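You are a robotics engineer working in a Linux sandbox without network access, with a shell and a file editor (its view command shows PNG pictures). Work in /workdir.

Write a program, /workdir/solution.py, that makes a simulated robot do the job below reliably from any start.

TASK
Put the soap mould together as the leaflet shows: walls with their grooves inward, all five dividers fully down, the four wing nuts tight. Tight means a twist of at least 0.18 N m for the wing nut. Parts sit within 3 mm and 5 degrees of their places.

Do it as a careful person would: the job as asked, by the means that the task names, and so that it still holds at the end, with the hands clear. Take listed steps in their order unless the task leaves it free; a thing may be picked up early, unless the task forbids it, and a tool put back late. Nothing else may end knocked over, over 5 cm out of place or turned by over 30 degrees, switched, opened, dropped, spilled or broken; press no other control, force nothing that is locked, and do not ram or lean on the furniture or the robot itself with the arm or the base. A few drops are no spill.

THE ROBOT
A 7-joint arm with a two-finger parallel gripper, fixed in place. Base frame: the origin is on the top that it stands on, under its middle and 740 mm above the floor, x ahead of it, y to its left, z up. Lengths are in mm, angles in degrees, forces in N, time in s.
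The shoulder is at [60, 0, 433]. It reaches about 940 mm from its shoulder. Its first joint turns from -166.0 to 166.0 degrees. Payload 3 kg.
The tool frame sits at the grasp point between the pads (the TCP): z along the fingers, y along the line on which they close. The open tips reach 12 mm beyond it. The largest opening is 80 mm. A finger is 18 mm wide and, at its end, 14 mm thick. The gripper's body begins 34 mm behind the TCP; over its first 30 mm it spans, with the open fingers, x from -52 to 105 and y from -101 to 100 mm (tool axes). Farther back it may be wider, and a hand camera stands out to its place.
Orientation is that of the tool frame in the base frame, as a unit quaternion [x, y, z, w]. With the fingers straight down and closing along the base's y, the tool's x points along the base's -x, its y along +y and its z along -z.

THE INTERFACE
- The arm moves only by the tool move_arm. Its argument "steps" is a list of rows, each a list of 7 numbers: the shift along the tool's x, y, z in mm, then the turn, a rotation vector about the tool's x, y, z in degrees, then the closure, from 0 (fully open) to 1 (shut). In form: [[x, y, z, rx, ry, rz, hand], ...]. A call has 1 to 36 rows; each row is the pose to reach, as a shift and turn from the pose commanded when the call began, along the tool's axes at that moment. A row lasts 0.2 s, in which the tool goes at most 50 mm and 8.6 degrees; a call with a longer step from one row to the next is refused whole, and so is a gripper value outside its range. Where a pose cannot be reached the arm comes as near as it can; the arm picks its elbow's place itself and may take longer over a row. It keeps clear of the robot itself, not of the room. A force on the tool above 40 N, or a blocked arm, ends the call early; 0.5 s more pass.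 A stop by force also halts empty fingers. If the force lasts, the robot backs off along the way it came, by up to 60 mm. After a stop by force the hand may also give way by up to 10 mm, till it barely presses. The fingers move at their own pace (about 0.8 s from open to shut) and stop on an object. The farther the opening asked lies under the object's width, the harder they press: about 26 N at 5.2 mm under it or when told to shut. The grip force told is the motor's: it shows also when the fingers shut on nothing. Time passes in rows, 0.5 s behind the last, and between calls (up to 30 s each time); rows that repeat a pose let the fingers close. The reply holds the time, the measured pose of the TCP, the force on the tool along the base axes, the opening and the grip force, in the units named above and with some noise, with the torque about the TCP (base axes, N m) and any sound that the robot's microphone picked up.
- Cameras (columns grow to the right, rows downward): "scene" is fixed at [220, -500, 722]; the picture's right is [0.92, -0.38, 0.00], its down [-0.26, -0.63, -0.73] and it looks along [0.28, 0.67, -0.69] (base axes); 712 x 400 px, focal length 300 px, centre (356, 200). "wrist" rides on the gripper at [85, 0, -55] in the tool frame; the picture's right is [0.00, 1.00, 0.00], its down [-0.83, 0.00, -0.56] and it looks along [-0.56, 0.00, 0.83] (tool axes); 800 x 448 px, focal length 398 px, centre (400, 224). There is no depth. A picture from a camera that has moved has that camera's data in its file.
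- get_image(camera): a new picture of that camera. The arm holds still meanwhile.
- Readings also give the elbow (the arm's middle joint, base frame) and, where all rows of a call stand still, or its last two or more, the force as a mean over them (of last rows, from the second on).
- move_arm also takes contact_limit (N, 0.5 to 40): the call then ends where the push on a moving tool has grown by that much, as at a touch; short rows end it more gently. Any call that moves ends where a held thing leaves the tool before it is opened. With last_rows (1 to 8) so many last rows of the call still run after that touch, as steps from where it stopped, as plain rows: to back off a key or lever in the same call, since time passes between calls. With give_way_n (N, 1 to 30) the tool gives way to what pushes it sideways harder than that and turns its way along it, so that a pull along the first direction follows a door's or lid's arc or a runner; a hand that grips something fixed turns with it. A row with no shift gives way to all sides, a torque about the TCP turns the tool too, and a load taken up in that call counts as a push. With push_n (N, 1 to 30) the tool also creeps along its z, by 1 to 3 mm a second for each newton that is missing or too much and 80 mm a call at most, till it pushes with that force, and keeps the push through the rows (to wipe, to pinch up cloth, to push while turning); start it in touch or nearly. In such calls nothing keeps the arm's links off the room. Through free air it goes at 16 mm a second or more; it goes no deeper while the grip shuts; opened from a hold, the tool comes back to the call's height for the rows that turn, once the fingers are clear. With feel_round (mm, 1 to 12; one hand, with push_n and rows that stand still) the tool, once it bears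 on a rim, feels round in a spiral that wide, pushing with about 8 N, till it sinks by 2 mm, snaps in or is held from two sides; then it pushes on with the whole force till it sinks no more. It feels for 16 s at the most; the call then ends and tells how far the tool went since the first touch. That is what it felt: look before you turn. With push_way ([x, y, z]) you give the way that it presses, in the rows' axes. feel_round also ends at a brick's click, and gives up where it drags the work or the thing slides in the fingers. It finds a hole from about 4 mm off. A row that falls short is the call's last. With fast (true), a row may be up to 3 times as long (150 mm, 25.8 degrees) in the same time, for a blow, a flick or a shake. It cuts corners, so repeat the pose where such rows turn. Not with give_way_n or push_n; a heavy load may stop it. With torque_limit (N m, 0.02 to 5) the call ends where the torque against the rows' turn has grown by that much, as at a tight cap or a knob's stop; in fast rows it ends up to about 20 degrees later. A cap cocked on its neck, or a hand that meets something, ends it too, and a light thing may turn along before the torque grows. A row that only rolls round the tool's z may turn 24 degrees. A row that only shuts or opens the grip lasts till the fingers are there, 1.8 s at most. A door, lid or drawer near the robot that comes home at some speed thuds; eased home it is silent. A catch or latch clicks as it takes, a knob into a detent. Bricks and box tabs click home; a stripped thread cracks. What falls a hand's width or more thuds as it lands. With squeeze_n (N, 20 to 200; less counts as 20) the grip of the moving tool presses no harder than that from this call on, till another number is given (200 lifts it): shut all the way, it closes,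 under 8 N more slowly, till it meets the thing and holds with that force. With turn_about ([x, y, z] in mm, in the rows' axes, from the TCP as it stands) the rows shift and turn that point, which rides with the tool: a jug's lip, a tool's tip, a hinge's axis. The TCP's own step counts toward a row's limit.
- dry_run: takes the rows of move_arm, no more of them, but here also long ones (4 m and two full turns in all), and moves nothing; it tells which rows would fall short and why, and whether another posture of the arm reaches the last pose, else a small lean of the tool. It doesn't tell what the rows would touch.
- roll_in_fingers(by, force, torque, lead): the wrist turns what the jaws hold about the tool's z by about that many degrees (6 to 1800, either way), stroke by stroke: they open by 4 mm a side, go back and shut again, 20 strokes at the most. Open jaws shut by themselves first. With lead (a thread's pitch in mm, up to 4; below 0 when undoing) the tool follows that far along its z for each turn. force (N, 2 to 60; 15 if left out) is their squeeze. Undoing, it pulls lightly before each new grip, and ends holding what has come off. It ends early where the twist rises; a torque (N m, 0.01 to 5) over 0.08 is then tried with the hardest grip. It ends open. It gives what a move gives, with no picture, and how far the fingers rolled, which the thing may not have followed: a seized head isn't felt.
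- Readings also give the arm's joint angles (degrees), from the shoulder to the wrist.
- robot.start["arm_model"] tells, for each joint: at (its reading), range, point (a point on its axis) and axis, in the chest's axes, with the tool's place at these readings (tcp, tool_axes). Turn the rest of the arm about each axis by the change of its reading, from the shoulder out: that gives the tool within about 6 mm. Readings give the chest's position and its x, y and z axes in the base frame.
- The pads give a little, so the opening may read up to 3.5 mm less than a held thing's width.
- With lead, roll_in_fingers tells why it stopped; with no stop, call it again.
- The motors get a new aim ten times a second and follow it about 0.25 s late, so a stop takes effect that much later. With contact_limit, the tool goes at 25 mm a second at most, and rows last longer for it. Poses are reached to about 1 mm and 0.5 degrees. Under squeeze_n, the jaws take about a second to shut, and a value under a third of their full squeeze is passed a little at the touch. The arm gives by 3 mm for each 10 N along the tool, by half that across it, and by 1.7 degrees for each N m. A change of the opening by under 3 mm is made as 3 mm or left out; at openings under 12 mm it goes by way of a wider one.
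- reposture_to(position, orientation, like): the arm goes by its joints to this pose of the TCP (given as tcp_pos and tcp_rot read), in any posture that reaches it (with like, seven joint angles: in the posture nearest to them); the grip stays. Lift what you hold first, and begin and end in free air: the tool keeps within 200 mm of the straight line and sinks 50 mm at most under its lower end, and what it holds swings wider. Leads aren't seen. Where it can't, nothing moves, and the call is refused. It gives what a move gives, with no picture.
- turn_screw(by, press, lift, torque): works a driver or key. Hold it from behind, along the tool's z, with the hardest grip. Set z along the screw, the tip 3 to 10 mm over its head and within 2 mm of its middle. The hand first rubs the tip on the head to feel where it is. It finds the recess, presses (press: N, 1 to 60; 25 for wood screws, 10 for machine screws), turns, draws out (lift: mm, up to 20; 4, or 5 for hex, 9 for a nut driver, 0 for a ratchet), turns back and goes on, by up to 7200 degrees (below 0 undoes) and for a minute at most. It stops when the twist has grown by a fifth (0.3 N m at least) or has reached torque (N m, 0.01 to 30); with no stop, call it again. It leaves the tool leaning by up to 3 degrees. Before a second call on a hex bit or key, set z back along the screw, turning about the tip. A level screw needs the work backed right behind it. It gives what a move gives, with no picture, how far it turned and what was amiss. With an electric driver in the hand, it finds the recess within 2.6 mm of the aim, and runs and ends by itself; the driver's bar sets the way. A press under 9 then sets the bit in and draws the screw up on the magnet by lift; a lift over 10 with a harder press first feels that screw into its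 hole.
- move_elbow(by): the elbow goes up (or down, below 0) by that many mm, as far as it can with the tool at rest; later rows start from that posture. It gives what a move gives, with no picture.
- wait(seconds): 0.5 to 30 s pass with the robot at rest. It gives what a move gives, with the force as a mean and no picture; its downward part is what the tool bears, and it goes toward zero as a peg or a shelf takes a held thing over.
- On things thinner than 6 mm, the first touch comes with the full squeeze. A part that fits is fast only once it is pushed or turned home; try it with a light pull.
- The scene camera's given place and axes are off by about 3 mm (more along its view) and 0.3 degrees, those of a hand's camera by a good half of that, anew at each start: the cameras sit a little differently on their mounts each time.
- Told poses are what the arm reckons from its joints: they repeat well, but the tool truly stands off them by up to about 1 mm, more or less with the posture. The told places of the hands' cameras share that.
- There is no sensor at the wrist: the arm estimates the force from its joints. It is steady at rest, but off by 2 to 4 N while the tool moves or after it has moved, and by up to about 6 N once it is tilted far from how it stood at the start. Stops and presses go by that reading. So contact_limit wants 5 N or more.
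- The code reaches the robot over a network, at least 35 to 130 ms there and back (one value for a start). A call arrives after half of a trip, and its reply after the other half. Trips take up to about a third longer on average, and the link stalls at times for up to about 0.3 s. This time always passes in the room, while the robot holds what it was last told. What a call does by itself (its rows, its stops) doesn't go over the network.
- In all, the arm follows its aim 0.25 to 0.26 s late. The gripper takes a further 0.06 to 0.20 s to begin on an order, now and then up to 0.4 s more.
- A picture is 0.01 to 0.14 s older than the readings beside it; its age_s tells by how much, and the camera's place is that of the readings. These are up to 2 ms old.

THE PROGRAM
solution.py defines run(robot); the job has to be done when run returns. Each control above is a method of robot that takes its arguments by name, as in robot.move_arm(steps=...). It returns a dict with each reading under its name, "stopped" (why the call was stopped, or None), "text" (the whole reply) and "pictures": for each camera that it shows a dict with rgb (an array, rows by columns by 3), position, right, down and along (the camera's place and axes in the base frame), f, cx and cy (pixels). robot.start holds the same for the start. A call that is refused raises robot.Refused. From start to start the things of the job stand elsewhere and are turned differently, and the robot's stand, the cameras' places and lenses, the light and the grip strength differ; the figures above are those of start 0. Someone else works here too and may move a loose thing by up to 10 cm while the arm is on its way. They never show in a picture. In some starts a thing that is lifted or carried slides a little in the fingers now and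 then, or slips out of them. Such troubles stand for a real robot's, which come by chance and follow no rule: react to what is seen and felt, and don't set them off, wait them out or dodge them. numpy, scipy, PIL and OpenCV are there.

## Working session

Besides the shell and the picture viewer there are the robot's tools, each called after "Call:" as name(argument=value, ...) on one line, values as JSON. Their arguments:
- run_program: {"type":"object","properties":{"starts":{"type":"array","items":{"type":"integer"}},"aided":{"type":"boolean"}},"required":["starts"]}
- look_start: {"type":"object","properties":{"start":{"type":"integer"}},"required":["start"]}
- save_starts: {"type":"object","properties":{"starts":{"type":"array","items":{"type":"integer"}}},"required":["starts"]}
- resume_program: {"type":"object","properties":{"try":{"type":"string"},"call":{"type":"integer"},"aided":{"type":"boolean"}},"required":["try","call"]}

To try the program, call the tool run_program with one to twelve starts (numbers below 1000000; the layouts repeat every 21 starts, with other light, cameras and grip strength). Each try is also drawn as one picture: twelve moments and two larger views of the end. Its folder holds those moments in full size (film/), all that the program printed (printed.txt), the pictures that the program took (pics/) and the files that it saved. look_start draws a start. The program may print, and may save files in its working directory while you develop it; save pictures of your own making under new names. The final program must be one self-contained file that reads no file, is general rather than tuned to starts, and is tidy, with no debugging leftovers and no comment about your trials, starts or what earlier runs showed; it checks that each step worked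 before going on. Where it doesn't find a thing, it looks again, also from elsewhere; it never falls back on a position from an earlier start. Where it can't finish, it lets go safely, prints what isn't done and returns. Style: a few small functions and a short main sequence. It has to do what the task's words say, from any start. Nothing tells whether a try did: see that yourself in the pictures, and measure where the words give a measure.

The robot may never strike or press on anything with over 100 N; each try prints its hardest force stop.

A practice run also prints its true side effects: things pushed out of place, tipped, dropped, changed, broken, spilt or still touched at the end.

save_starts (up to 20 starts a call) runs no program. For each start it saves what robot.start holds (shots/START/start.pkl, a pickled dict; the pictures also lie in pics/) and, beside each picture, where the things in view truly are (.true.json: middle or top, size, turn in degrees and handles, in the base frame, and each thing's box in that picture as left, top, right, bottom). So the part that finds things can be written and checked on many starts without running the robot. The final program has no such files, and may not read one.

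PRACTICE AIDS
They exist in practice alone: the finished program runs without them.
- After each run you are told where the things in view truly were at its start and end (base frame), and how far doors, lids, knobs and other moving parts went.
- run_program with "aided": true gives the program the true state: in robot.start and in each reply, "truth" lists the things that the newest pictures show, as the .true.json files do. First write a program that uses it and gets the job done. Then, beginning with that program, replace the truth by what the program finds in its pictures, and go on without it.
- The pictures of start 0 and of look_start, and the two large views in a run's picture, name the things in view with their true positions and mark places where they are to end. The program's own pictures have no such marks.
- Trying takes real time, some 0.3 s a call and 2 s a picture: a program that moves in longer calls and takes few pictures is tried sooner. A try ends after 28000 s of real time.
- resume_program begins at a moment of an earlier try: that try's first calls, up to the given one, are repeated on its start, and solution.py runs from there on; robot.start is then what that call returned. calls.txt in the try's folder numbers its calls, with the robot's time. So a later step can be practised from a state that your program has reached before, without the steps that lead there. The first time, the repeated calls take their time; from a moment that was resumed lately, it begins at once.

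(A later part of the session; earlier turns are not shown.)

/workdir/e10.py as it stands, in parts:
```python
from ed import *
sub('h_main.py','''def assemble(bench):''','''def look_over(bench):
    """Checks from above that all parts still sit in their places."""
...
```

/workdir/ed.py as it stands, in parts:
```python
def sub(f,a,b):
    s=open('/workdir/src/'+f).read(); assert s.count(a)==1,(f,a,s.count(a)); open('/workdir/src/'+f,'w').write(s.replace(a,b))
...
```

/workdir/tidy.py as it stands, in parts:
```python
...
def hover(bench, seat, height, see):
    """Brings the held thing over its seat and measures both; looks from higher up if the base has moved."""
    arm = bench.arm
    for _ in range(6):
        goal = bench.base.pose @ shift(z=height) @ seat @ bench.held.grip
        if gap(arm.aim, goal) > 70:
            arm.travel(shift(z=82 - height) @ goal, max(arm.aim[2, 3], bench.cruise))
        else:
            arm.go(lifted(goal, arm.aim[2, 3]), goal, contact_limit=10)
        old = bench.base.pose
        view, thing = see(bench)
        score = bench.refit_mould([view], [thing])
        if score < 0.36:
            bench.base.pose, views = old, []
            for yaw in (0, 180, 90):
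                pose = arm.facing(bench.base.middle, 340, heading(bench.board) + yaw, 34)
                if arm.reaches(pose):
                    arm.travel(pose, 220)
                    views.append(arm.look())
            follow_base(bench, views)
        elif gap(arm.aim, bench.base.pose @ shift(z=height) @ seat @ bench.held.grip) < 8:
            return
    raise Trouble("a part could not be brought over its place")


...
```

View /workdir/pics/a.png

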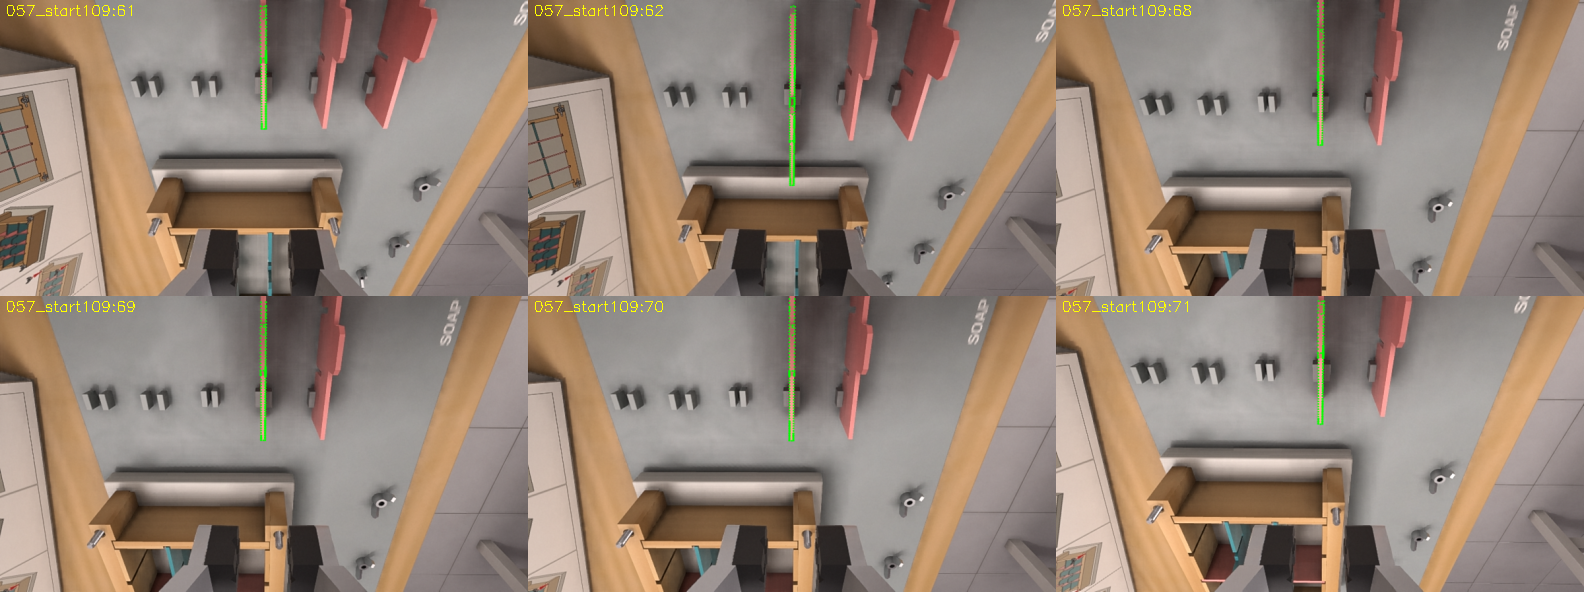

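```bash
cd /workdir; python - <<'EOF'
from ed import *
sub('h_main.py','    for _ in range(6):\n        try:','    for _ in range(8):\n        try:')
EOF
python build.py; rm -rf src_058; cp -r src src_058; cp tidy.py solution.py; diff <(cat runs/056_start98/solution.py) solution.py | head -230
```

```text
2078 lines; over 125: []
402c402
< def calibrate(views, things, slacks, by_fingers=False, reaches=(10, 8, 6, 4, 3, 2, 2, 1.5, 1.5)):
---
> def calibrate(views, things, slacks, by_fingers, reaches):
802a803
> WALL_CORE = blocks(((-105, 105), (-9, 5), (0, WALL_HEIGHT)))  # a long wall without the ends that take the studs
933a935,941
>     def has_nut(self, stud):
>         return any(shape is NUT and norm(pose[:2, 3] - stud) < 10 for shape, pose in self.seated)
> 
>     @property
>     def missing_nuts(self):
>         return sum(not self.has_nut(stud) for stud in STUDS) - len(self.nuts)
> 
1027a1036,1039
> def near_board(bench, point):
>     return (abs(carry(inv(bench.board), point) - (0, 55, 0)) < (450, 220, 150)).all()
> 
> 
1030,1031c1042,1044
<     nearby = (abs(carry(inv(bench.board), part.middle) - (0, 55, 0)) < (450, 220, 150)).all()
<     return nearby and not any(norm(part.middle - other.middle) < 5 or overlap(part, other, depth) for other in bench.things)
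---
>     core = Thing(WALL_CORE, part.pose) if part.shape is LONG_WALL else part
>     return near_board(bench, part.middle) and not overlap(core, bench.base, depth) and not any(
>         norm(part.middle - other.middle) < 5 or overlap(part, other, depth) for other in bench.things[1:])
1055c1068
<     """Takes in the parts that plainly stand upright; returns the doubtful ones."""
---
>     """Takes in the parts that plainly stand upright, on the board or in a seat; returns the doubtful ones."""
1057,1058c1070,1073
<     for part, score, colour in resting_parts(bench, kind, views, [shift(z=BOARD_TOP)], earlier):
<         if bench.missing(kind) and score > 0.35 and fits_in(bench, part, 1):
---
>     dropped = [Thing(kind.shape, bench.base.pose @ seat @ turn(z=yaw))
>                for seat in bench.free_seats(kind) for yaw in (0, 180)]
>     for part, score, colour in resting_parts(bench, kind, views, [shift(z=BOARD_TOP)], earlier + dropped):
>         if bench.missing(kind) and score > 0.35 and fits_in(bench, part, 2 if near(part, bench.base, 0) else 1):
1109a1125,1142
> def nut_spots(bench, views, centre, radius, others, count):
>     """Places where the pictures may show a nut: first those in the open, then those close beside a rack."""
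>     for spot, _ in specks(views, centre, radius, centre[2], others + bench.racks, count):
>         if near_board(bench, spot):
>             yield spot
>     racks = [rack for rack in bench.racks if norm(rack.middle - centre) < radius]
>     for spot, _ in specks(views, centre, radius, centre[2], others, count + len(racks)) if racks else ():
>         if 1 < min(rack.shape.depth(carry(inv(rack.pose), spot[None]))[0] for rack in racks) < 20:
>             yield spot
> 
> 
> def nut_on_stud(bench, stud, views, mould):
>     """A nut on the stud in the pose that suits the pictures best, and its support."""
>     guesses = [Thing(NUT, bench.base.pose @ shift(*stud, WALL_HEIGHT + height) @ turn(z=yaw))
>                for height in (0, 3.5, 7, 10.5) for yaw in range(0, 180, 15)]
>     return ranked(guesses, views, (0.5, 0.5, 3, 1, 1, 15), mould, (8, 6, 4, 3, 2, 2))[0]
> 
> 
1112,1118c1145,1155
<     wanted, doubtful = len(STUDS) - sum(shape is NUT for shape, _ in bench.seated), []
<     others = bench.things + bench.leaflet + bench.racks
<     for spot, _ in specks(views, carry(bench.board, (0, 80, 0)), 460, BOARD_TOP + 5, others, 12):
<         if len(bench.nuts) < wanted:
<             nut, score = fit_nut(spot, views, bench.things)
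<             if score > 0.3 and not any(overlap(nut, other) for other in bench.things):
<                 (bench.loose if score > 0.5 else doubtful).append(nut)
---
>     doubtful = []
>     for spot in nut_spots(bench, views, carry(bench.board, (0, 80, 5)), 460, bench.things + bench.leaflet, 12):
>         if not bench.missing_nuts:
>             break
>         nut, score = fit_nut(spot, views, bench.things + bench.racks)
>         if score > 0.3 and not any(overlap(nut, other) for other in bench.things):
>             (bench.loose if score > 0.5 else doubtful).append(nut)
>     for stud in STUDS:
>         if bench.missing_nuts and not bench.has_nut(stud) and not bench.free_seats(KINDS[-1]):
>             nut, score = nut_on_stud(bench, stud, views[-5:], bench.mould)
>             bench.seated += [(NUT, inv(bench.base.pose) @ nut.pose)] * bool(score > 0.45)
1120c1157
<         if len(bench.nuts) < wanted and is_clear(nut, bench.nuts, 0) and look_at_nut(bench, nut):
---
>         if bench.missing_nuts and is_clear(nut, bench.nuts, 0) and look_at_nut(bench, nut):
1129c1166,1167
<     mount = calibrate(views, [bench.base] + parts, slacks, by_fingers)
---
>     wide = (10, 8, 6) if bench.arm.mount is bench.arm.told_mount else ()
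>     mount = calibrate(views, [bench.base] + parts, slacks, by_fingers, (*wide, 4, 3, 2, 2, 1.5, 1.5))
1640a1679,1687
> def seat_under(bench, kind, part):
>     """The free seat in which a loose part already sits, having dropped there; or None."""
>     corners = kind.shape.corners
>     for seat, yaw in itertools.product(bench.free_seats(kind), (0,) if kind.is_wall else (0, 180)):
>         if abs(carry(inv(bench.base.pose @ seat @ turn(z=yaw)) @ part.pose, corners) - corners).max() < 2:
>             return seat
>     return None
> 
> 
1648a1696,1699
>             seat = seat_under(bench, kind, part)
>             if plan and seat is not None:
>                 bench.loose.remove(part)
>                 return check_seated(bench, kind, seat)
1668,1675c1719,1726
<     views = bench.look_round(nut.middle, 220, 3, nut)
<     spots = views and specks(views, nut.middle, 40, nut.middle[2], others + bench.racks, 2)
<     for spot in [spot for spot, _ in spots] + [nut.middle]:
<         found, score = fit_nut(spot, views, others)
<         if score > 0.36:
<             nut.pose = found.pose
<             return True
<     return False
---
>     views, middle, least = bench.look_round(nut.middle, 220, 3, nut), nut.middle, 0.36
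>     for spot in itertools.chain(nut_spots(bench, views, middle, 40, others, 2), [middle]) if views else ():
>         found, score = fit_nut(spot, views, others + bench.racks)
>         if score > least:
>             nut.pose, least = found.pose, score
>         if least > 0.5:
>             break
>     return least > 0.36
1895,1896d1945
<         guesses = [Thing(NUT, bench.base.pose @ shift(*stud, WALL_HEIGHT + height) @ turn(z=yaw))
<                    for height in (0, 3.5, 7) for yaw in range(0, 180, 15)]
1898c1947
<         nut, score = ranked(guesses, [view], (0.5, 0.5, 3, 1, 1, 15), mould, (8, 6, 4, 3, 2, 2))[0]
---
>         nut, score = nut_on_stud(bench, stud, [view], mould)
1943c1992
<     if not any(shape is NUT and norm(pose[:2, 3] - stud) < 10 for shape, pose in bench.seated):
---
>     if not bench.has_nut(stud):
1985c2034
<     for _ in range(6):
---
>     for _ in range(8):
```

Call:
run_program(starts=[110,111,112,113,114,115,116,117,118,119,120,121])

```text
start 110: the program ran to its end; ended at 1801 s after 890 calls; force stops 0; side effects: none; picture: runs/058_start110/film.png
truly, at the start (base frame, mm): long wall middle [909.0, -79.0, 31.0], turned 71.0 degrees; end wall middle [295.0, -87.0, 31.0], turned 180.0 degrees; long wall middle [820.0, -25.0, 31.0], turned -90.0 degrees; end wall middle [295.0, -135.0, 31.0], turned 180.0 degrees; long divider middle [768.0, -25.0, 39.0], turned -90.0 degrees; long divider middle [723.0, -25.0, 39.0], turned -90.0 degrees; cross divider middle [295.0, -39.0, 39.0], turned 180.0 degrees; cross divider middle [295.0, 6.0, 39.0], turned -180.0 degrees; cross divider middle [295.0, 51.0, 39.0], turned -180.0 degrees; wing nut middle [714.0, 139.0, 14.0], turned 131.0 degrees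; wing nut middle [652.0, 108.0, 14.0], turned 75.0 degrees; wing nut middle [555.0, 110.0, 13.0], turned 92.0 degrees; wing nut middle [419.0, 103.0, 13.0], turned -52.0 degrees; soap mould board middle [550.0, 0.0, 10.0], turned -180.0 degrees
truly, at the end (base frame, mm): long wall middle [555.0, 19.0, 50.0], turned 179.0 degrees; end wall middle [653.0, -54.0, 51.0], turned 90.0 degrees; long wall middle [553.0, -125.0, 50.0], turned -1.0 degrees; end wall middle [455.0, -53.0, 51.0], turned -90.0 degrees; long divider middle [554.0, -32.0, 59.0], turned 179.0 degrees; long divider middle [554.0, -75.0, 59.0], turned 179.0 degrees; cross divider middle [554.0, -53.0, 59.0], turned -90.0 degrees; cross divider middle [602.0, -54.0, 59.0], turned -91.0 degrees; cross divider middle [506.0, -53.0, 59.0], turned -90.0 degrees; wing nut middle [664.0, -129.0, 81.0], turned -176.0 degrees; wing nut middle [666.0, 19.0, 81.0], turned 19.0 degrees; wing nut middle [442.0, 22.0, 81.0], turned 18.0 degrees; wing nut middle [440.0, -126.0, 81.0], turned -10.0 degrees; mould base middle [553.0, -53.0, 48.0], turned 179.0 degrees; soap mould board middle [551.0, 0.0, 10.0], turned -180.0 degrees; leaflet middle [590.0, -373.0, 133.0], turned 172.0 degrees
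The mould is together.

start 111: the program ran to its end; ended at 1652 s after 752 calls; force stops 0; side effects: none; picture: runs/058_start111/film.png
truly, at the start (base frame, mm): long wall middle [909.0, -41.0, 31.0], turned -73.0 degrees; end wall middle [295.0, -87.0, 31.0], turned 180.0 degrees; long wall middle [820.0, -25.0, 31.0], turned -90.0 degrees; end wall middle [295.0, -135.0, 31.0], turned 180.0 degrees; long divider middle [768.0, -25.0, 39.0], turned -90.0 degrees; long divider middle [723.0, -25.0, 39.0], turned -90.0 degrees; cross divider middle [295.0, -39.0, 39.0], turned 180.0 degrees; cross divider middle [295.0, 6.0, 39.0], turned -180.0 degrees; cross divider middle [295.0, 51.0, 39.0], turned -180.0 degrees; wing nut middle [518.0, 176.0, 6.0], turned 178.0 degrees; wing nut middle [651.0, 134.0, 14.0], turned -56.0 degrees; wing nut middle [428.0, 126.0, 13.0], turned -48.0 degrees; wing nut middle [528.0, 66.0, 13.0], turned 36.0 degrees; soap mould board middle [550.0, 0.0, 10.0], turned -180.0 degrees; mould base middle [550.0, -55.0, 48.0], turned 180.0 degrees; leaflet middle [591.0, -343.0, 133.0], turned 165.0 degrees
truly, at the end (base frame, mm): long wall middle [486.0, 16.0, 37.0], turned 33.0 degrees; end wall middle [295.0, -87.0, 31.0], turned -180.0 degrees; long wall middle [551.0, -127.0, 51.0], turned 0.0 degrees; end wall middle [295.0, -135.0, 31.0], turned -180.0 degrees; long divider middle [768.0, -25.0, 39.0], turned -90.0 degrees; long divider middle [723.0, -25.0, 39.0], turned -90.0 degrees; cross divider middle [295.0, -39.0, 39.0], turned -180.0 degrees; cross divider middle [295.0, 6.0, 39.0], turned -180.0 degrees; cross divider middle [295.0, 51.0, 39.0], turned -180.0 degrees; wing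 nut middle [352.0, 112.0, 17.0], turned 149.0 degrees; wing nut middle [650.0, 102.0, 17.0], turned -2.0 degrees; wing nut middle [428.0, 129.0, 17.0], turned -30.0 degrees; wing nut middle [746.0, 126.0, 17.0], turned 59.0 degrees; mould base middle [550.0, -55.0, 48.0], turned -180.0 degrees; soap mould board middle [550.0, 0.0, 10.0], turned -180.0 degrees; leaflet middle [591.0, -343.0, 133.0], turned 165.0 degrees
Not done: the long walls, the end walls, the long dividers, the cross dividers, the wing nuts (a long wall is missing or cannot be gripped).

start 112: the program ran to its end; ended at 1616 s after 804 calls; force stops 0; side effects: none; picture: runs/058_start112/film.png
truly, at the start (base frame, mm): long wall middle [875.0, 225.0, 31.0], turned -90.0 degrees; end wall middle [295.0, 163.0, 31.0], turned -180.0 degrees; long wall middle [820.0, 225.0, 31.0], turned -90.0 degrees; end wall middle [295.0, 115.0, 31.0], turned -180.0 degrees; long divider middle [768.0, 225.0, 39.0], turned -90.0 degrees; long divider middle [723.0, 225.0, 39.0], turned -90.0 degrees; cross divider middle [295.0, 211.0, 39.0], turned 180.0 degrees; cross divider middle [295.0, 256.0, 39.0], turned -180.0 degrees; cross divider middle [295.0, 301.0, 39.0], turned -180.0 degrees; wing nut middle [483.0, 388.0, 14.0], turned 18.0 degrees; wing nut middle [566.0, 339.0, 14.0], turned 104.0 degrees; wing nut middle [582.0, 407.0, 12.0], turned -115.0 degrees; wing nut middle [549.0, 398.0, 13.0], turned 80.0 degrees; leaflet middle [499.0, -92.0, 133.0], turned -178.0 degrees; mould base middle [550.0, 195.0, 48.0], turned 180.0 degrees; soap mould board middle [550.0, 250.0, 10.0], turned -180.0 degrees
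truly, at the end (base frame, mm): long wall middle [555.0, 266.0, 50.0], turned 178.0 degrees; end wall middle [651.0, 191.0, 51.0], turned 89.0 degrees; long wall middle [550.0, 123.0, 50.0], turned -2.0 degrees; end wall middle [454.0, 197.0, 51.0], turned -91.0 degrees; long divider middle [554.0, 216.0, 59.0], turned 178.0 degrees; long divider middle [553.0, 172.0, 59.0], turned 178.0 degrees; cross divider middle [553.0, 194.0, 59.0], turned -92.0 degrees; cross divider middle [601.0, 192.0, 59.0], turned -92.0 degrees; cross divider middle [505.0, 195.0, 59.0], turned -92.0 degrees; wing nut middle [666.0, 265.0, 81.0], turned -136.0 degrees; wing nut middle [438.0, 124.0, 81.0], turned -154.0 degrees; wing nut middle [662.0, 117.0, 81.0], turned 30.0 degrees; wing nut middle [442.0, 272.0, 81.0], turned 53.0 degrees; mould base middle [552.0, 194.0, 48.0], turned 178.0 degrees; soap mould board middle [551.0, 250.0, 10.0], turned -180.0 degrees; leaflet middle [499.0, -92.0, 133.0], turned -178.0 degrees
The mould is together.

start 113: the program ran to its end; ended at 1693 s after 836 calls; force stops 0; side effects: none; picture: runs/058_start113/film.png
truly, at the start (base frame, mm): long wall middle [853.0, 245.0, 31.0], turned 104.0 degrees; end wall middle [245.0, 163.0, 31.0], turned 180.0 degrees; long wall middle [770.0, 225.0, 31.0], turned -90.0 degrees; end wall middle [245.0, 115.0, 31.0], turned 180.0 degrees; long divider middle [718.0, 225.0, 39.0], turned -90.0 degrees; long divider middle [673.0, 225.0, 39.0], turned -90.0 degrees; cross divider middle [245.0, 211.0, 39.0], turned 180.0 degrees; cross divider middle [245.0, 256.0, 39.0], turned -180.0 degrees; cross divider middle [245.0, 301.0, 39.0], turned -180.0 degrees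; wing nut middle [397.0, 369.0, 14.0], turned -162.0 degrees; wing nut middle [600.0, 319.0, 14.0], turned 161.0 degrees; wing nut middle [386.0, 323.0, 13.0], turned 32.0 degrees; wing nut middle [517.0, 391.0, 13.0], turned -177.0 degrees; leaflet middle [507.0, -79.0, 133.0], turned 170.0 degrees; mould base middle [500.0, 195.0, 48.0], turned 180.0 degrees; soap mould board middle [500.0, 250.0, 10.0], turned -180.0 degrees
truly, at the end (base frame, mm): long wall middle [503.0, 265.0, 50.0], turned 179.0 degrees; end wall middle [601.0, 191.0, 51.0], turned 89.0 degrees; long wall middle [501.0, 121.0, 50.0], turned -1.0 degrees; end wall middle [404.0, 194.0, 51.0], turned -91.0 degrees; long divider middle [503.0, 214.0, 59.0], turned 179.0 degrees; long divider middle [502.0, 171.0, 59.0], turned 179.0 degrees; cross divider middle [502.0, 193.0, 59.0], turned -91.0 degrees; cross divider middle [550.0, 192.0, 59.0], turned -91.0 degrees; cross divider middle [454.0, 193.0, 59.0], turned -91.0 degrees; wing nut middle [391.0, 269.0, 81.0], turned 57.0 degrees; wing nut middle [612.0, 117.0, 81.0], turned -146.0 degrees; wing nut middle [615.0, 265.0, 81.0], turned 50.0 degrees; wing nut middle [388.0, 121.0, 81.0], turned 47.0 degrees; mould base middle [501.0, 193.0, 48.0], turned 179.0 degrees; soap mould board middle [501.0, 251.0, 10.0], turned -180.0 degrees; leaflet middle [507.0, -79.0, 133.0], turned 170.0 degrees
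The mould is together.

start 114: the program ran to its end; ended at 1792 s after 904 calls; force stops 0; side effects: none; picture: runs/058_start114/film.png
truly, at the start (base frame, mm): long wall middle [825.0, 318.0, 31.0], turned 98.0 degrees; end wall middle [245.0, 163.0, 31.0], turned 180.0 degrees; long wall middle [770.0, 225.0, 31.0], turned -90.0 degrees; end wall middle [245.0, 115.0, 31.0], turned 180.0 degrees; long divider middle [718.0, 225.0, 39.0], turned -90.0 degrees; long divider middle [673.0, 225.0, 39.0], turned -90.0 degrees; cross divider middle [245.0, 211.0, 39.0], turned 180.0 degrees; cross divider middle [245.0, 256.0, 39.0], turned -180.0 degrees; cross divider middle [245.0, 301.0, 39.0], turned -180.0 degrees; wing nut middle [484.0, 418.0, 7.0], turned 10.0 degrees; wing nut middle [360.0, 403.0, 14.0], turned 46.0 degrees; wing nut middle [619.0, 344.0, 13.0], turned 108.0 degrees; wing nut middle [471.0, 331.0, 13.0], turned -115.0 degrees; soap mould board middle [500.0, 250.0, 10.0], turned -180.0 degrees; mould base middle [500.0, 195.0, 48.0], turned 180.0 degrees; leaflet middle [440.0, -87.0, 133.0], turned -179.0 degrees
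truly, at the end (base frame, mm): long wall middle [506.0, 267.0, 50.0], turned 179.0 degrees; end wall middle [604.0, 194.0, 51.0], turned 89.0 degrees; long wall middle [504.0, 123.0, 50.0], turned -1.0 degrees; end wall middle [407.0, 197.0, 51.0], turned -91.0 degrees; long divider middle [506.0, 217.0, 59.0], turned 179.0 degrees; long divider middle [505.0, 174.0, 59.0], turned 179.0 degrees; cross divider middle [505.0, 196.0, 59.0], turned -91.0 degrees; cross divider middle [553.0, 195.0, 59.0], turned -91.0 degrees; cross divider middle [457.0, 197.0, 59.0], turned -91.0 degrees; wing nut middle [615.0, 120.0, 81.0], turned -156.0 degrees; wing nut middle [391.0, 123.0, 81.0], turned 35.0 degrees; wing nut middle [393.0, 271.0, 81.0], turned -145.0 degrees; wing nut middle [617.0, 268.0, 81.0], turned -145.0 degrees; mould base middle [504.0, 195.0, 48.0], turned 179.0 degrees; soap mould board middle [501.0, 250.0, 10.0], turned -180.0 degrees; leaflet middle [440.0, -87.0, 133.0], turned -179.0 degrees
The mould is together.

start 115: the program ran to its end; ended at 3303 s after 1405 calls; force stops 0; side effects: mould nut0 on the floor; picture: runs/058_start115/film.png
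truly, at the start (base frame, mm): long wall middle [850.0, 244.0, 31.0], turned -84.0 degrees; end wall middle [245.0, 163.0, 31.0], turned 180.0 degrees; long wall middle [770.0, 225.0, 31.0], turned -90.0 degrees; end wall middle [245.0, 115.0, 31.0], turned 180.0 degrees; long divider middle [718.0, 225.0, 39.0], turned -90.0 degrees; long divider middle [673.0, 225.0, 39.0], turned -90.0 degrees; cross divider middle [245.0, 211.0, 39.0], turned 180.0 degrees; cross divider middle [245.0, 256.0, 39.0], turned -180.0 degrees; cross divider middle [245.0, 301.0, 39.0], turned -180.0 degrees; wing nut middle [463.0, 400.0, 14.0], turned 2.0 degrees; wing nut middle [485.0, 312.0, 14.0], turned 11.0 degrees; wing nut middle [627.0, 380.0, 13.0], turned -46.0 degrees; wing nut middle [563.0, 402.0, 13.0], turned -166.0 degrees; soap mould board middle [500.0, 250.0, 10.0], turned -180.0 degrees; mould base middle [500.0, 195.0, 48.0], turned 180.0 degrees
truly, at the end (base frame, mm): long wall middle [504.0, 267.0, 51.0], turned 180.0 degrees; end wall middle [602.0, 194.0, 51.0], turned 89.0 degrees; long wall middle [503.0, 124.0, 50.0], turned -1.0 degrees; end wall middle [405.0, 197.0, 51.0], turned -90.0 degrees; long divider middle [504.0, 217.0, 59.0], turned 179.0 degrees; long divider middle [503.0, 174.0, 59.0], turned 179.0 degrees; cross divider middle [503.0, 196.0, 59.0], turned -91.0 degrees; cross divider middle [552.0, 195.0, 59.0], turned -91.0 degrees; cross divider middle [456.0, 196.0, 59.0], turned -91.0 degrees; wing nut middle [615.0, 268.0, 81.0], turned -134.0 degrees; wing nut middle [614.0, 120.0, 81.0], turned 27.0 degrees; wing nut middle [390.0, 122.0, 81.0], turned 41.0 degrees; soap mould board middle [500.0, 251.0, 10.0], turned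 -180.0 degrees; mould base middle [503.0, 195.0, 48.0], turned 179.0 degrees
Not done: 1 of the wing nuts (a wing nut is not where it was).

start 116: the program ran to its end; ended at 1724 s after 842 calls; force stops 0; side effects: none; picture: runs/058_start116/film.png
truly, at the start (base frame, mm): long wall middle [825.0, 225.0, 31.0], turned -90.0 degrees; end wall middle [245.0, 163.0, 31.0], turned -180.0 degrees; long wall middle [770.0, 225.0, 31.0], turned -90.0 degrees; end wall middle [245.0, 115.0, 31.0], turned -180.0 degrees; long divider middle [718.0, 225.0, 39.0], turned -90.0 degrees; long divider middle [673.0, 225.0, 39.0], turned -90.0 degrees; cross divider middle [245.0, 211.0, 39.0], turned 180.0 degrees; cross divider middle [245.0, 256.0, 39.0], turned -180.0 degrees; cross divider middle [245.0, 301.0, 39.0], turned -180.0 degrees; wing nut middle [422.0, 358.0, 14.0], turned -96.0 degrees; wing nut middle [479.0, 379.0, 14.0], turned 109.0 degrees; wing nut middle [608.0, 354.0, 13.0], turned 1.0 degrees; wing nut middle [298.0, 402.0, 13.0], turned -123.0 degrees; soap mould board middle [500.0, 250.0, 10.0], turned -180.0 degrees; mould base middle [500.0, 195.0, 48.0], turned 180.0 degrees; leaflet middle [542.0, -54.0, 133.0], turned -174.0 degrees
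truly, at the end (base frame, mm): long wall middle [502.0, 270.0, 50.0], turned -180.0 degrees; end wall middle [601.0, 199.0, 51.0], turned 90.0 degrees; long wall middle [503.0, 125.0, 50.0], turned 0.0 degrees; end wall middle [404.0, 197.0, 51.0], turned -90.0 degrees; long divider middle [502.0, 220.0, 59.0], turned -179.0 degrees; long divider middle [503.0, 177.0, 59.0], turned -179.0 degrees; cross divider middle [503.0, 199.0, 59.0], turned -89.0 degrees; cross divider middle [551.0, 199.0, 59.0], turned -89.0 degrees; cross divider middle [455.0, 198.0, 59.0], turned -89.0 degrees; wing nut middle [389.0, 271.0, 81.0], turned 53.0 degrees; wing nut middle [614.0, 124.0, 81.0], turned -147.0 degrees; wing nut middle [613.0, 272.0, 81.0], turned -134.0 degrees; wing nut middle [390.0, 123.0, 81.0], turned 43.0 degrees; mould base middle [502.0, 197.0, 48.0], turned -180.0 degrees; soap mould board middle [500.0, 251.0, 10.0], turned -180.0 degrees; leaflet middle [542.0, -54.0, 133.0], turned -174.0 degrees
The mould is together.

start 117: the program ran to its end; ended at 1599 s after 817 calls; force stops 0; side effects: none; picture: runs/058_start117/film.png
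truly, at the start (base frame, mm): long wall middle [875.0, 175.0, 31.0], turned -90.0 degrees; end wall middle [295.0, 113.0, 31.0], turned 180.0 degrees; long wall middle [824.0, 197.0, 31.0], turned 90.0 degrees; end wall middle [295.0, 65.0, 31.0], turned 180.0 degrees; long divider middle [768.0, 175.0, 39.0], turned -90.0 degrees; long divider middle [723.0, 175.0, 39.0], turned -90.0 degrees; cross divider middle [295.0, 161.0, 39.0], turned 180.0 degrees; cross divider middle [295.0, 206.0, 39.0], turned -180.0 degrees; cross divider middle [295.0, 251.0, 39.0], turned -180.0 degrees; wing nut middle [776.0, 321.0, 14.0], turned -11.0 degrees; wing nut middle [419.0, 326.0, 14.0], turned 147.0 degrees; leaflet middle [487.0, -133.0, 133.0], turned -176.0 degrees; mould base middle [550.0, 145.0, 48.0], turned 180.0 degrees
truly, at the end (base frame, mm): long wall middle [554.0, 219.0, 50.0], turned 180.0 degrees; end wall middle [653.0, 147.0, 51.0], turned 90.0 degrees; long wall middle [554.0, 75.0, 50.0], turned 0.0 degrees; end wall middle [455.0, 147.0, 51.0], turned -90.0 degrees; long divider middle [554.0, 168.0, 59.0], turned 180.0 degrees; long divider middle [554.0, 125.0, 59.0], turned -180.0 degrees; cross divider middle [554.0, 146.0, 59.0], turned -90.0 degrees; cross divider middle [602.0, 147.0, 59.0], turned -90.0 degrees; cross divider middle [506.0, 147.0, 59.0], turned -90.0 degrees; wing nut middle [665.0, 220.0, 81.0], turned 43.0 degrees; wing nut middle [665.0, 72.0, 81.0], turned 26.0 degrees; wing nut middle [441.0, 73.0, 81.0], turned 38.0 degrees; wing nut middle [441.0, 221.0, 81.0], turned 55.0 degrees; mould base middle [553.0, 146.0, 48.0], turned 180.0 degrees; soap mould board middle [551.0, 201.0, 10.0], turned -180.0 degrees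; leaflet middle [487.0, -133.0, 133.0], turned -176.0 degrees
The mould is together.

start 118: the program ran to its end; ended at 1854 s after 921 calls; force stops 0; side effects: none; picture: runs/058_start118/film.png
truly, at the start (base frame, mm): long wall middle [857.0, 196.0, 31.0], turned -73.0 degrees; end wall middle [245.0, 163.0, 31.0], turned 180.0 degrees; long wall middle [770.0, 225.0, 31.0], turned -90.0 degrees; end wall middle [245.0, 115.0, 31.0], turned 180.0 degrees; long divider middle [718.0, 225.0, 39.0], turned -90.0 degrees; long divider middle [673.0, 225.0, 39.0], turned -90.0 degrees; cross divider middle [245.0, 211.0, 39.0], turned 180.0 degrees; cross divider middle [245.0, 256.0, 39.0], turned -180.0 degrees; cross divider middle [245.0, 301.0, 39.0], turned -180.0 degrees; wing nut middle [528.0, 344.0, 14.0], turned -94.0 degrees; wing nut middle [402.0, 388.0, 14.0], turned 80.0 degrees; wing nut middle [579.0, 397.0, 13.0], turned -43.0 degrees; wing nut middle [526.0, 392.0, 13.0], turned 177.0 degrees; mould base middle [500.0, 195.0, 48.0], turned 180.0 degrees; soap mould board middle [500.0, 250.0, 10.0], turned -180.0 degrees; leaflet middle [452.0, -83.0, 133.0], turned 173.0 degrees
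truly, at the end (base frame, mm): long wall middle [505.0, 270.0, 50.0], turned 179.0 degrees; end wall middle [603.0, 197.0, 51.0], turned 89.0 degrees; long wall middle [503.0, 126.0, 50.0], turned -1.0 degrees; end wall middle [406.0, 199.0, 51.0], turned -91.0 degrees; long divider middle [505.0, 220.0, 59.0], turned 179.0 degrees; long divider middle [504.0, 177.0, 59.0], turned 179.0 degrees; cross divider middle [504.0, 198.0, 59.0], turned -91.0 degrees; cross divider middle [552.0, 198.0, 59.0], turned -91.0 degrees; cross divider middle [456.0, 199.0, 59.0], turned -91.0 degrees; wing nut middle [614.0, 122.0, 81.0], turned 41.0 degrees; wing nut middle [616.0, 270.0, 81.0], turned -133.0 degrees; wing nut middle [390.0, 126.0, 81.0], turned 46.0 degrees; wing nut middle [392.0, 274.0, 81.0], turned 72.0 degrees; mould base middle [503.0, 198.0, 48.0], turned 179.0 degrees; soap mould board middle [501.0, 251.0, 10.0], turned 180.0 degrees; leaflet middle [452.0, -83.0, 133.0], turned 173.0 degrees
The mould is together.

start 119: the program ran to its end; ended at 1712 s after 860 calls; force stops 0; side effects: none; picture: runs/058_start119/film.png
truly, at the start (base frame, mm): long wall middle [903.0, 160.0, 31.0], turned 93.0 degrees; end wall middle [295.0, 113.0, 31.0], turned 180.0 degrees; long wall middle [839.0, 236.0, 31.0], turned 91.0 degrees; end wall middle [295.0, 65.0, 31.0], turned 180.0 degrees; long divider middle [768.0, 175.0, 39.0], turned -90.0 degrees; long divider middle [723.0, 175.0, 39.0], turned -90.0 degrees; cross divider middle [295.0, 161.0, 39.0], turned 180.0 degrees; cross divider middle [295.0, 206.0, 39.0], turned 180.0 degrees; cross divider middle [295.0, 251.0, 39.0], turned 180.0 degrees; wing nut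 middle [390.0, 332.0, 14.0], turned 100.0 degrees; wing nut middle [499.0, 269.0, 14.0], turned -17.0 degrees; wing nut middle [450.0, 357.0, 12.0], turned -136.0 degrees; wing nut middle [700.0, 323.0, 13.0], turned 0.0 degrees; leaflet middle [490.0, -114.0, 133.0], turned -174.0 degrees; mould base middle [550.0, 145.0, 48.0], turned 180.0 degrees; soap mould board middle [550.0, 200.0, 10.0], turned 180.0 degrees
truly, at the end (base frame, mm): long wall middle [553.0, 219.0, 50.0], turned 179.0 degrees; end wall middle [651.0, 147.0, 51.0], turned 89.0 degrees; long wall middle [552.0, 74.0, 50.0], turned -1.0 degrees; end wall middle [454.0, 147.0, 51.0], turned -90.0 degrees; long divider middle [553.0, 169.0, 59.0], turned 180.0 degrees; long divider middle [553.0, 126.0, 59.0], turned 180.0 degrees; cross divider middle [553.0, 148.0, 59.0], turned -90.0 degrees; cross divider middle [601.0, 147.0, 59.0], turned -90.0 degrees; cross divider middle [505.0, 148.0, 59.0], turned -90.0 degrees; wing nut middle [440.0, 221.0, 81.0], turned 46.0 degrees; wing nut middle [439.0, 73.0, 81.0], turned -143.0 degrees; wing nut middle [663.0, 71.0, 81.0], turned 29.0 degrees; wing nut middle [664.0, 219.0, 81.0], turned 44.0 degrees; mould base middle [552.0, 146.0, 48.0], turned 179.0 degrees; soap mould board middle [551.0, 200.0, 10.0], turned 180.0 degrees; leaflet middle [490.0, -114.0, 133.0], turned -174.0 degrees
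The mould is together.

start 120: the program ran to its end; ended at 1560 s after 794 calls; force stops 0; side effects: none; picture: runs/058_start120/film.png
truly, at the start (base frame, mm): long wall middle [614.0, -617.0, 30.0], turned -166.0 degrees; end wall middle [76.0, -270.0, 31.0], turned 135.0 degrees; long wall middle [492.0, -597.0, 31.0], turned -135.0 degrees; end wall middle [43.0, -304.0, 31.0], turned 135.0 degrees; long divider middle [455.0, -561.0, 39.0], turned -135.0 degrees; long divider middle [423.0, -529.0, 39.0], turned -135.0 degrees; cross divider middle [110.0, -236.0, 39.0], turned 135.0 degrees; cross divider middle [142.0, -204.0, 39.0], turned 135.0 degrees; cross divider middle [174.0, -172.0, 39.0], turned 135.0 degrees; wing nut middle [516.0, -416.0, 14.0], turned 132.0 degrees; wing nut middle [378.0, -251.0, 14.0], turned 41.0 degrees; wing nut middle [384.0, -302.0, 13.0], turned 177.0 degrees; wing nut middle [437.0, -333.0, 13.0], turned -144.0 degrees; mould base middle [279.0, -428.0, 48.0], turned 135.0 degrees; soap mould board middle [318.0, -389.0, 10.0], turned 135.0 degrees
truly, at the end (base frame, mm): long wall middle [227.0, -480.0, 50.0], turned -46.0 degrees; end wall middle [347.0, -503.0, 51.0], turned 44.0 degrees; long wall middle [331.0, -381.0, 50.0], turned 134.0 degrees; end wall middle [211.0, -360.0, 51.0], turned -136.0 degrees; long divider middle [295.0, -417.0, 59.0], turned 134.0 degrees; long divider middle [264.0, -447.0, 59.0], turned 134.0 degrees; cross divider middle [279.0, -431.0, 59.0], turned 44.0 degrees; cross divider middle [312.0, -466.0, 59.0], turned 44.0 degrees; cross divider middle [246.0, -397.0, 59.0], turned 44.0 degrees; wing nut middle [410.0, -459.0, 81.0],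 turned -32.0 degrees; wing nut middle [255.0, -298.0, 81.0], turned -31.0 degrees; wing nut middle [148.0, -401.0, 81.0], turned 133.0 degrees; wing nut middle [304.0, -562.0, 81.0], turned -42.0 degrees; mould base middle [279.0, -430.0, 48.0], turned 134.0 degrees; soap mould board middle [320.0, -389.0, 10.0], turned 135.0 degrees; leaflet middle [62.0, -676.0, 133.0], turned 138.0 degrees
The mould is together.

start 121: the program ran to its end; ended at 1624 s after 813 calls; force stops 0; side effects: none; picture: runs/058_start121/film.png
truly, at the start (base frame, mm): long wall middle [721.0, -436.0, 31.0], turned -133.0 degrees; end wall middle [324.0, -22.0, 31.0], turned 135.0 degrees; long wall middle [739.0, -350.0, 31.0], turned -135.0 degrees; end wall middle [290.0, -56.0, 31.0], turned 135.0 degrees; long divider middle [702.0, -313.0, 39.0], turned -135.0 degrees; long divider middle [670.0, -281.0, 39.0], turned -135.0 degrees; cross divider middle [358.0, 11.0, 39.0], turned 135.0 degrees; cross divider middle [390.0, 43.0, 39.0], turned 135.0 degrees; cross divider middle [421.0, 75.0, 39.0], turned 135.0 degrees; wing nut middle [710.0, -125.0, 14.0], turned -42.0 degrees; wing nut middle [758.0, -152.0, 14.0], turned -37.0 degrees; wing nut middle [533.0, 47.0, 13.0], turned 134.0 degrees; wing nut middle [751.0, -102.0, 12.0], turned 61.0 degrees; soap mould board middle [566.0, -141.0, 10.0], turned 135.0 degrees; mould base middle [527.0, -180.0, 48.0], turned 135.0 degrees
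truly, at the end (base frame, mm): long wall middle [582.0, -133.0, 50.0], turned 134.0 degrees; end wall middle [599.0, -255.0, 51.0], turned 44.0 degrees; long wall middle [479.0, -233.0, 50.0], turned -46.0 degrees; end wall middle [463.0, -112.0, 51.0], turned -136.0 degrees; long divider middle [547.0, -168.0, 59.0], turned 134.0 degrees; long divider middle [516.0, -198.0, 59.0], turned 134.0 degrees; cross divider middle [531.0, -183.0, 59.0], turned 44.0 degrees; cross divider middle [564.0, -218.0, 59.0], turned 44.0 degrees; cross divider middle [498.0, -149.0, 59.0], turned 44.0 degrees; wing nut middle [661.0, -212.0, 81.0], turned 171.0 degrees; wing nut middle [506.0, -51.0, 81.0], turned 7.0 degrees; wing nut middle [399.0, -153.0, 81.0], turned -179.0 degrees; wing nut middle [554.0, -315.0, 81.0], turned -18.0 degrees; mould base middle [530.0, -183.0, 48.0], turned 134.0 degrees; soap mould board middle [567.0, -141.0, 10.0], turned 135.0 degrees; leaflet middle [320.0, -406.0, 133.0], turned 136.0 degrees
The mould is together.
```

```bash
cd /workdir; for s in 111 115; do ls runs/058_start$s/pics | grep png | sed 's/_wrist.png//g; s/_scene.png/s/g' | sort -n | tr '\n' ' '; echo; echo; done; grep get_image runs/058_start111/calls.txt | awk '{printf "%d ", $2}'
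```

```text
000 000s 005s 007 010 012 014 017 019 024 027 029 033 036 041 044 052 075 079 081 084 088 092 098 114 117 122 127 131 133 137 153 156 158 163 182 184 186 189 193 196 200 217 220 222 227 244 248 251 258 266 268 274 278 289 291 293 295 297 301 303 305 308 311 314 316 318 325 327 329 331 333 337 339 341 345 348 351 353 356 372 374 377 379 381 385 387 389 392 395 398 400 406 413 416 425 430 432 434 436 440 444 449 452 457 461 465 471 478 488 495 504 511 521 528 537 544 553 561 570 577 586 588 590 593 596 602 607 610 614 619 624 631 638 647 654 663 670 672 680 682 684 686 688 692 694 696 699 703 707 709 711 713 716 719 721 725 728 734 736 738 740 743 747 749 751 754 757 761 764 766 769 771 777 779 781 783 785 789 791 793 797 799 802 804 807 

000 000s 005s 007 010 012 014 017 019 023 026 028 032 035 039 041 046 069 071 075 077 081 084 090 105 108 110 112 114 118 120 122 126 129 131 133 137 141 144 146 151 153 160 162 164 166 168 172 174 176 179 182 185 187 190 193 195 198 201 205 210 212 214 217 221 223 227 231 233 240 255 260 264 269 288 291 294 297 300 302 307 322 326 329 333 345 347 350 352 354 357 359 361 364 367 370 372 374 376 378 380 384 388 392 395 398 400 402 406 408 412 414 419 436 440 444 450 457 459 471 475 485 487 495 499 506 508 517 520 527 529 535 540 550 552 561 564 572 574 584 588 597 599 610 613 620 622 628 631 638 640 650 652 655 659 665 675 684 743 746 751 754 759 768 778 838 842 845 848 853 862 869 925 931 933 935 937 940 943 945 947 950 952 955 958 960 962 964 966 969 973 977 980 982 989 991 994 996 998 1002 1004 1006 1009 1011 1014 1016 1018 1021 1023 1026 1030 1032 1035 1037 1039 1041 1044 1048 1052 1055 1057 1059 1063 1066 1068 1070 1072 1080 1082 1084 1086 1088 1091 1093 1095 1098 1100 1104 1107 1109 1112 1114 1118 1120 1122 1125 1127 1131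 1133 1136 1138 1141 1145 1147 1149 1151 1153 1162 1164 1166 1168 1170 1173 1175 1177 1180 1183 1185 1187 1190 1194 1196 1198 1200 1203 1205 1208 1211 1213 1216 1220 1224 1227 1229 1231 1235 1237 1241 1244 1246 1254 1256 1259 1261 1263 1267 1269 1271 1274 1277 1280 1283 1285 1287 1290 1292 1296 1300 1302 1305 1309 1311 1314 1316 1318 1321 1323 1326 1330 1332 1334 1337 1339 1349 1351 1353 1355 1357 1360 1362 1364 1367 1369 1371 1373 1375 1379 1381 1383 1387 1391 1395 1398 1400 1403 1406 1410 1412 1415 1417 1424 1426 1428 1430 1432 1436 1438 1440 1443 1446 1449 1451 1453 1455 1457 1459 1462 1467 1469 1471 1473 

3 5 8 10 12 14 15 24 27 29 35 67 75 79 91 131 139 141 146 154 159 169 189 195 205 219 227 231 237 258 263 267 275 307 312 315 322 329 334 340 363 373 376 384 412 419 424 439 452 455 465 472 490 492 494 495 497 504 508 509 515 548 554 557 558 595 597 599 600 602 610 614 616 622 655 660 663 666 731 733 734 736 737 745 749 751 757 790 796 798 832 842 848 864 870 872 874 875 878 884 892 915 924 929 933 963 972 986 994 1008 1017 1031 1040 1054 1063 1077 1085 1099 1107 1124 1126 1128 1130 1133 1140 1148 1169 1176 1182 1189 1215 1224 1238 1247 1261 1270 1271 1284 1286 1288 1289 1291 1299 1303 1305 1311 1344 1352 1355 1356 1389 1395 1399 1403 1413 1416 1425 1427 1429 1430 1433 1441 1445 1446 1452 1491 1497 1501 1503 1511 1514 1551 1553 1555 1556 1558 1567 1570 1572 1578 1609 1615 1618 1624 
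```

View /workdir/runs/058_start111/film.png

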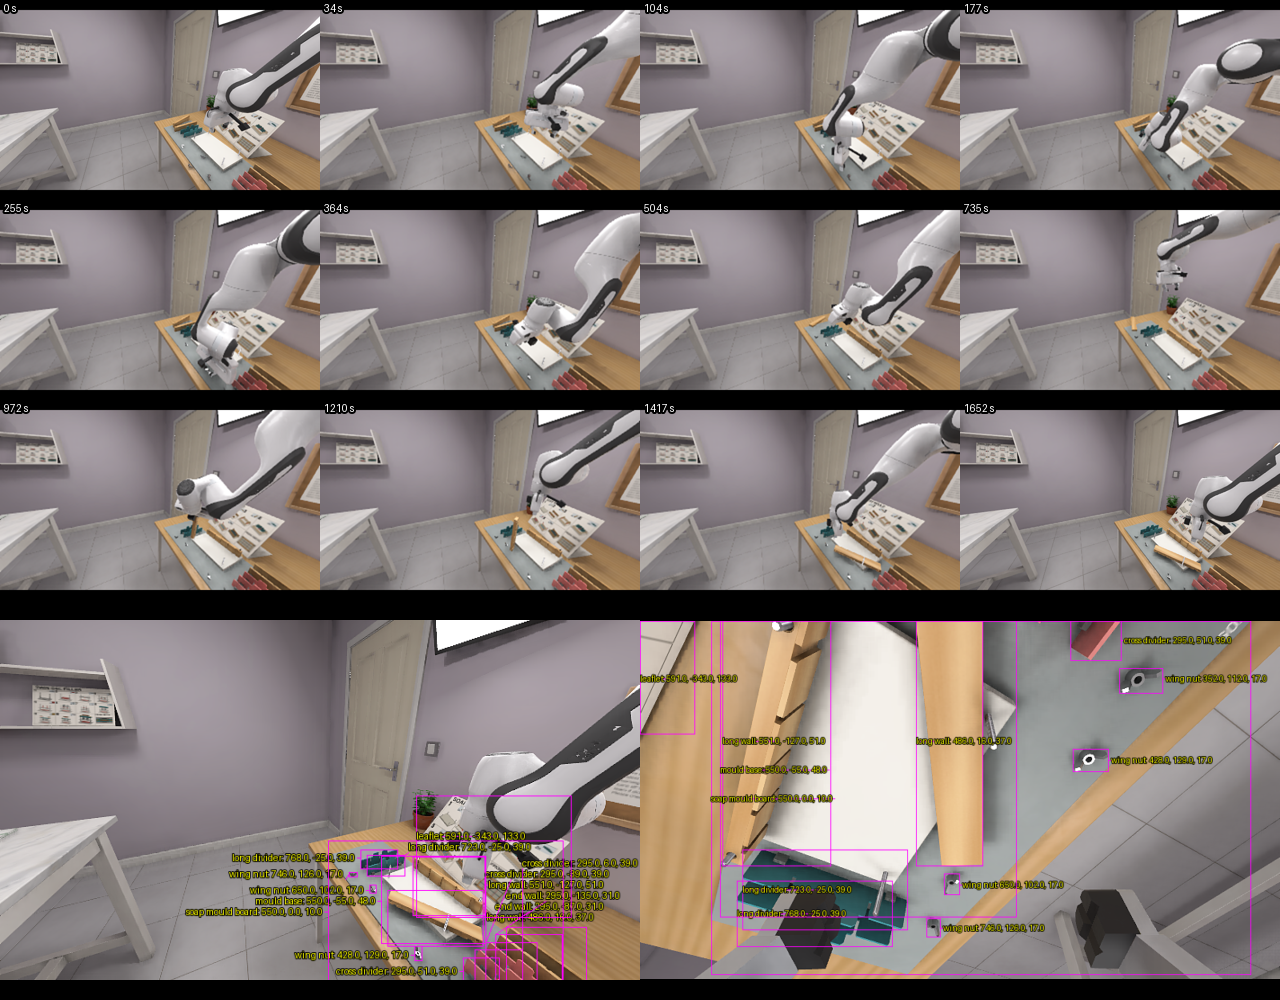

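```bash
cd /workdir && cmp solution.py tidy.py && cmp solution.py runs/058_start110/solution.py && echo same && wc -l solution.py && ls runs | tail -20 && cat runs/058_start115/printed.txt | head -50 && cat runs/058_start111/printed.txt | head -30
```

```text
same
2077 solution.py
056_start108
056_start109
056_start98
056_start99
057_start100
057_start103
057_start109
057_start98
058_start110
058_start111
058_start112
058_start113
058_start114
058_start115
058_start116
058_start117
058_start118
058_start119
058_start120
058_start121
Not done: 1 of the wing nuts (a wing nut is not where it was).
Not done: the long walls, the end walls, the long dividers, the cross dividers, the wing nuts (a long wall is missing or cannot be gripped).
```

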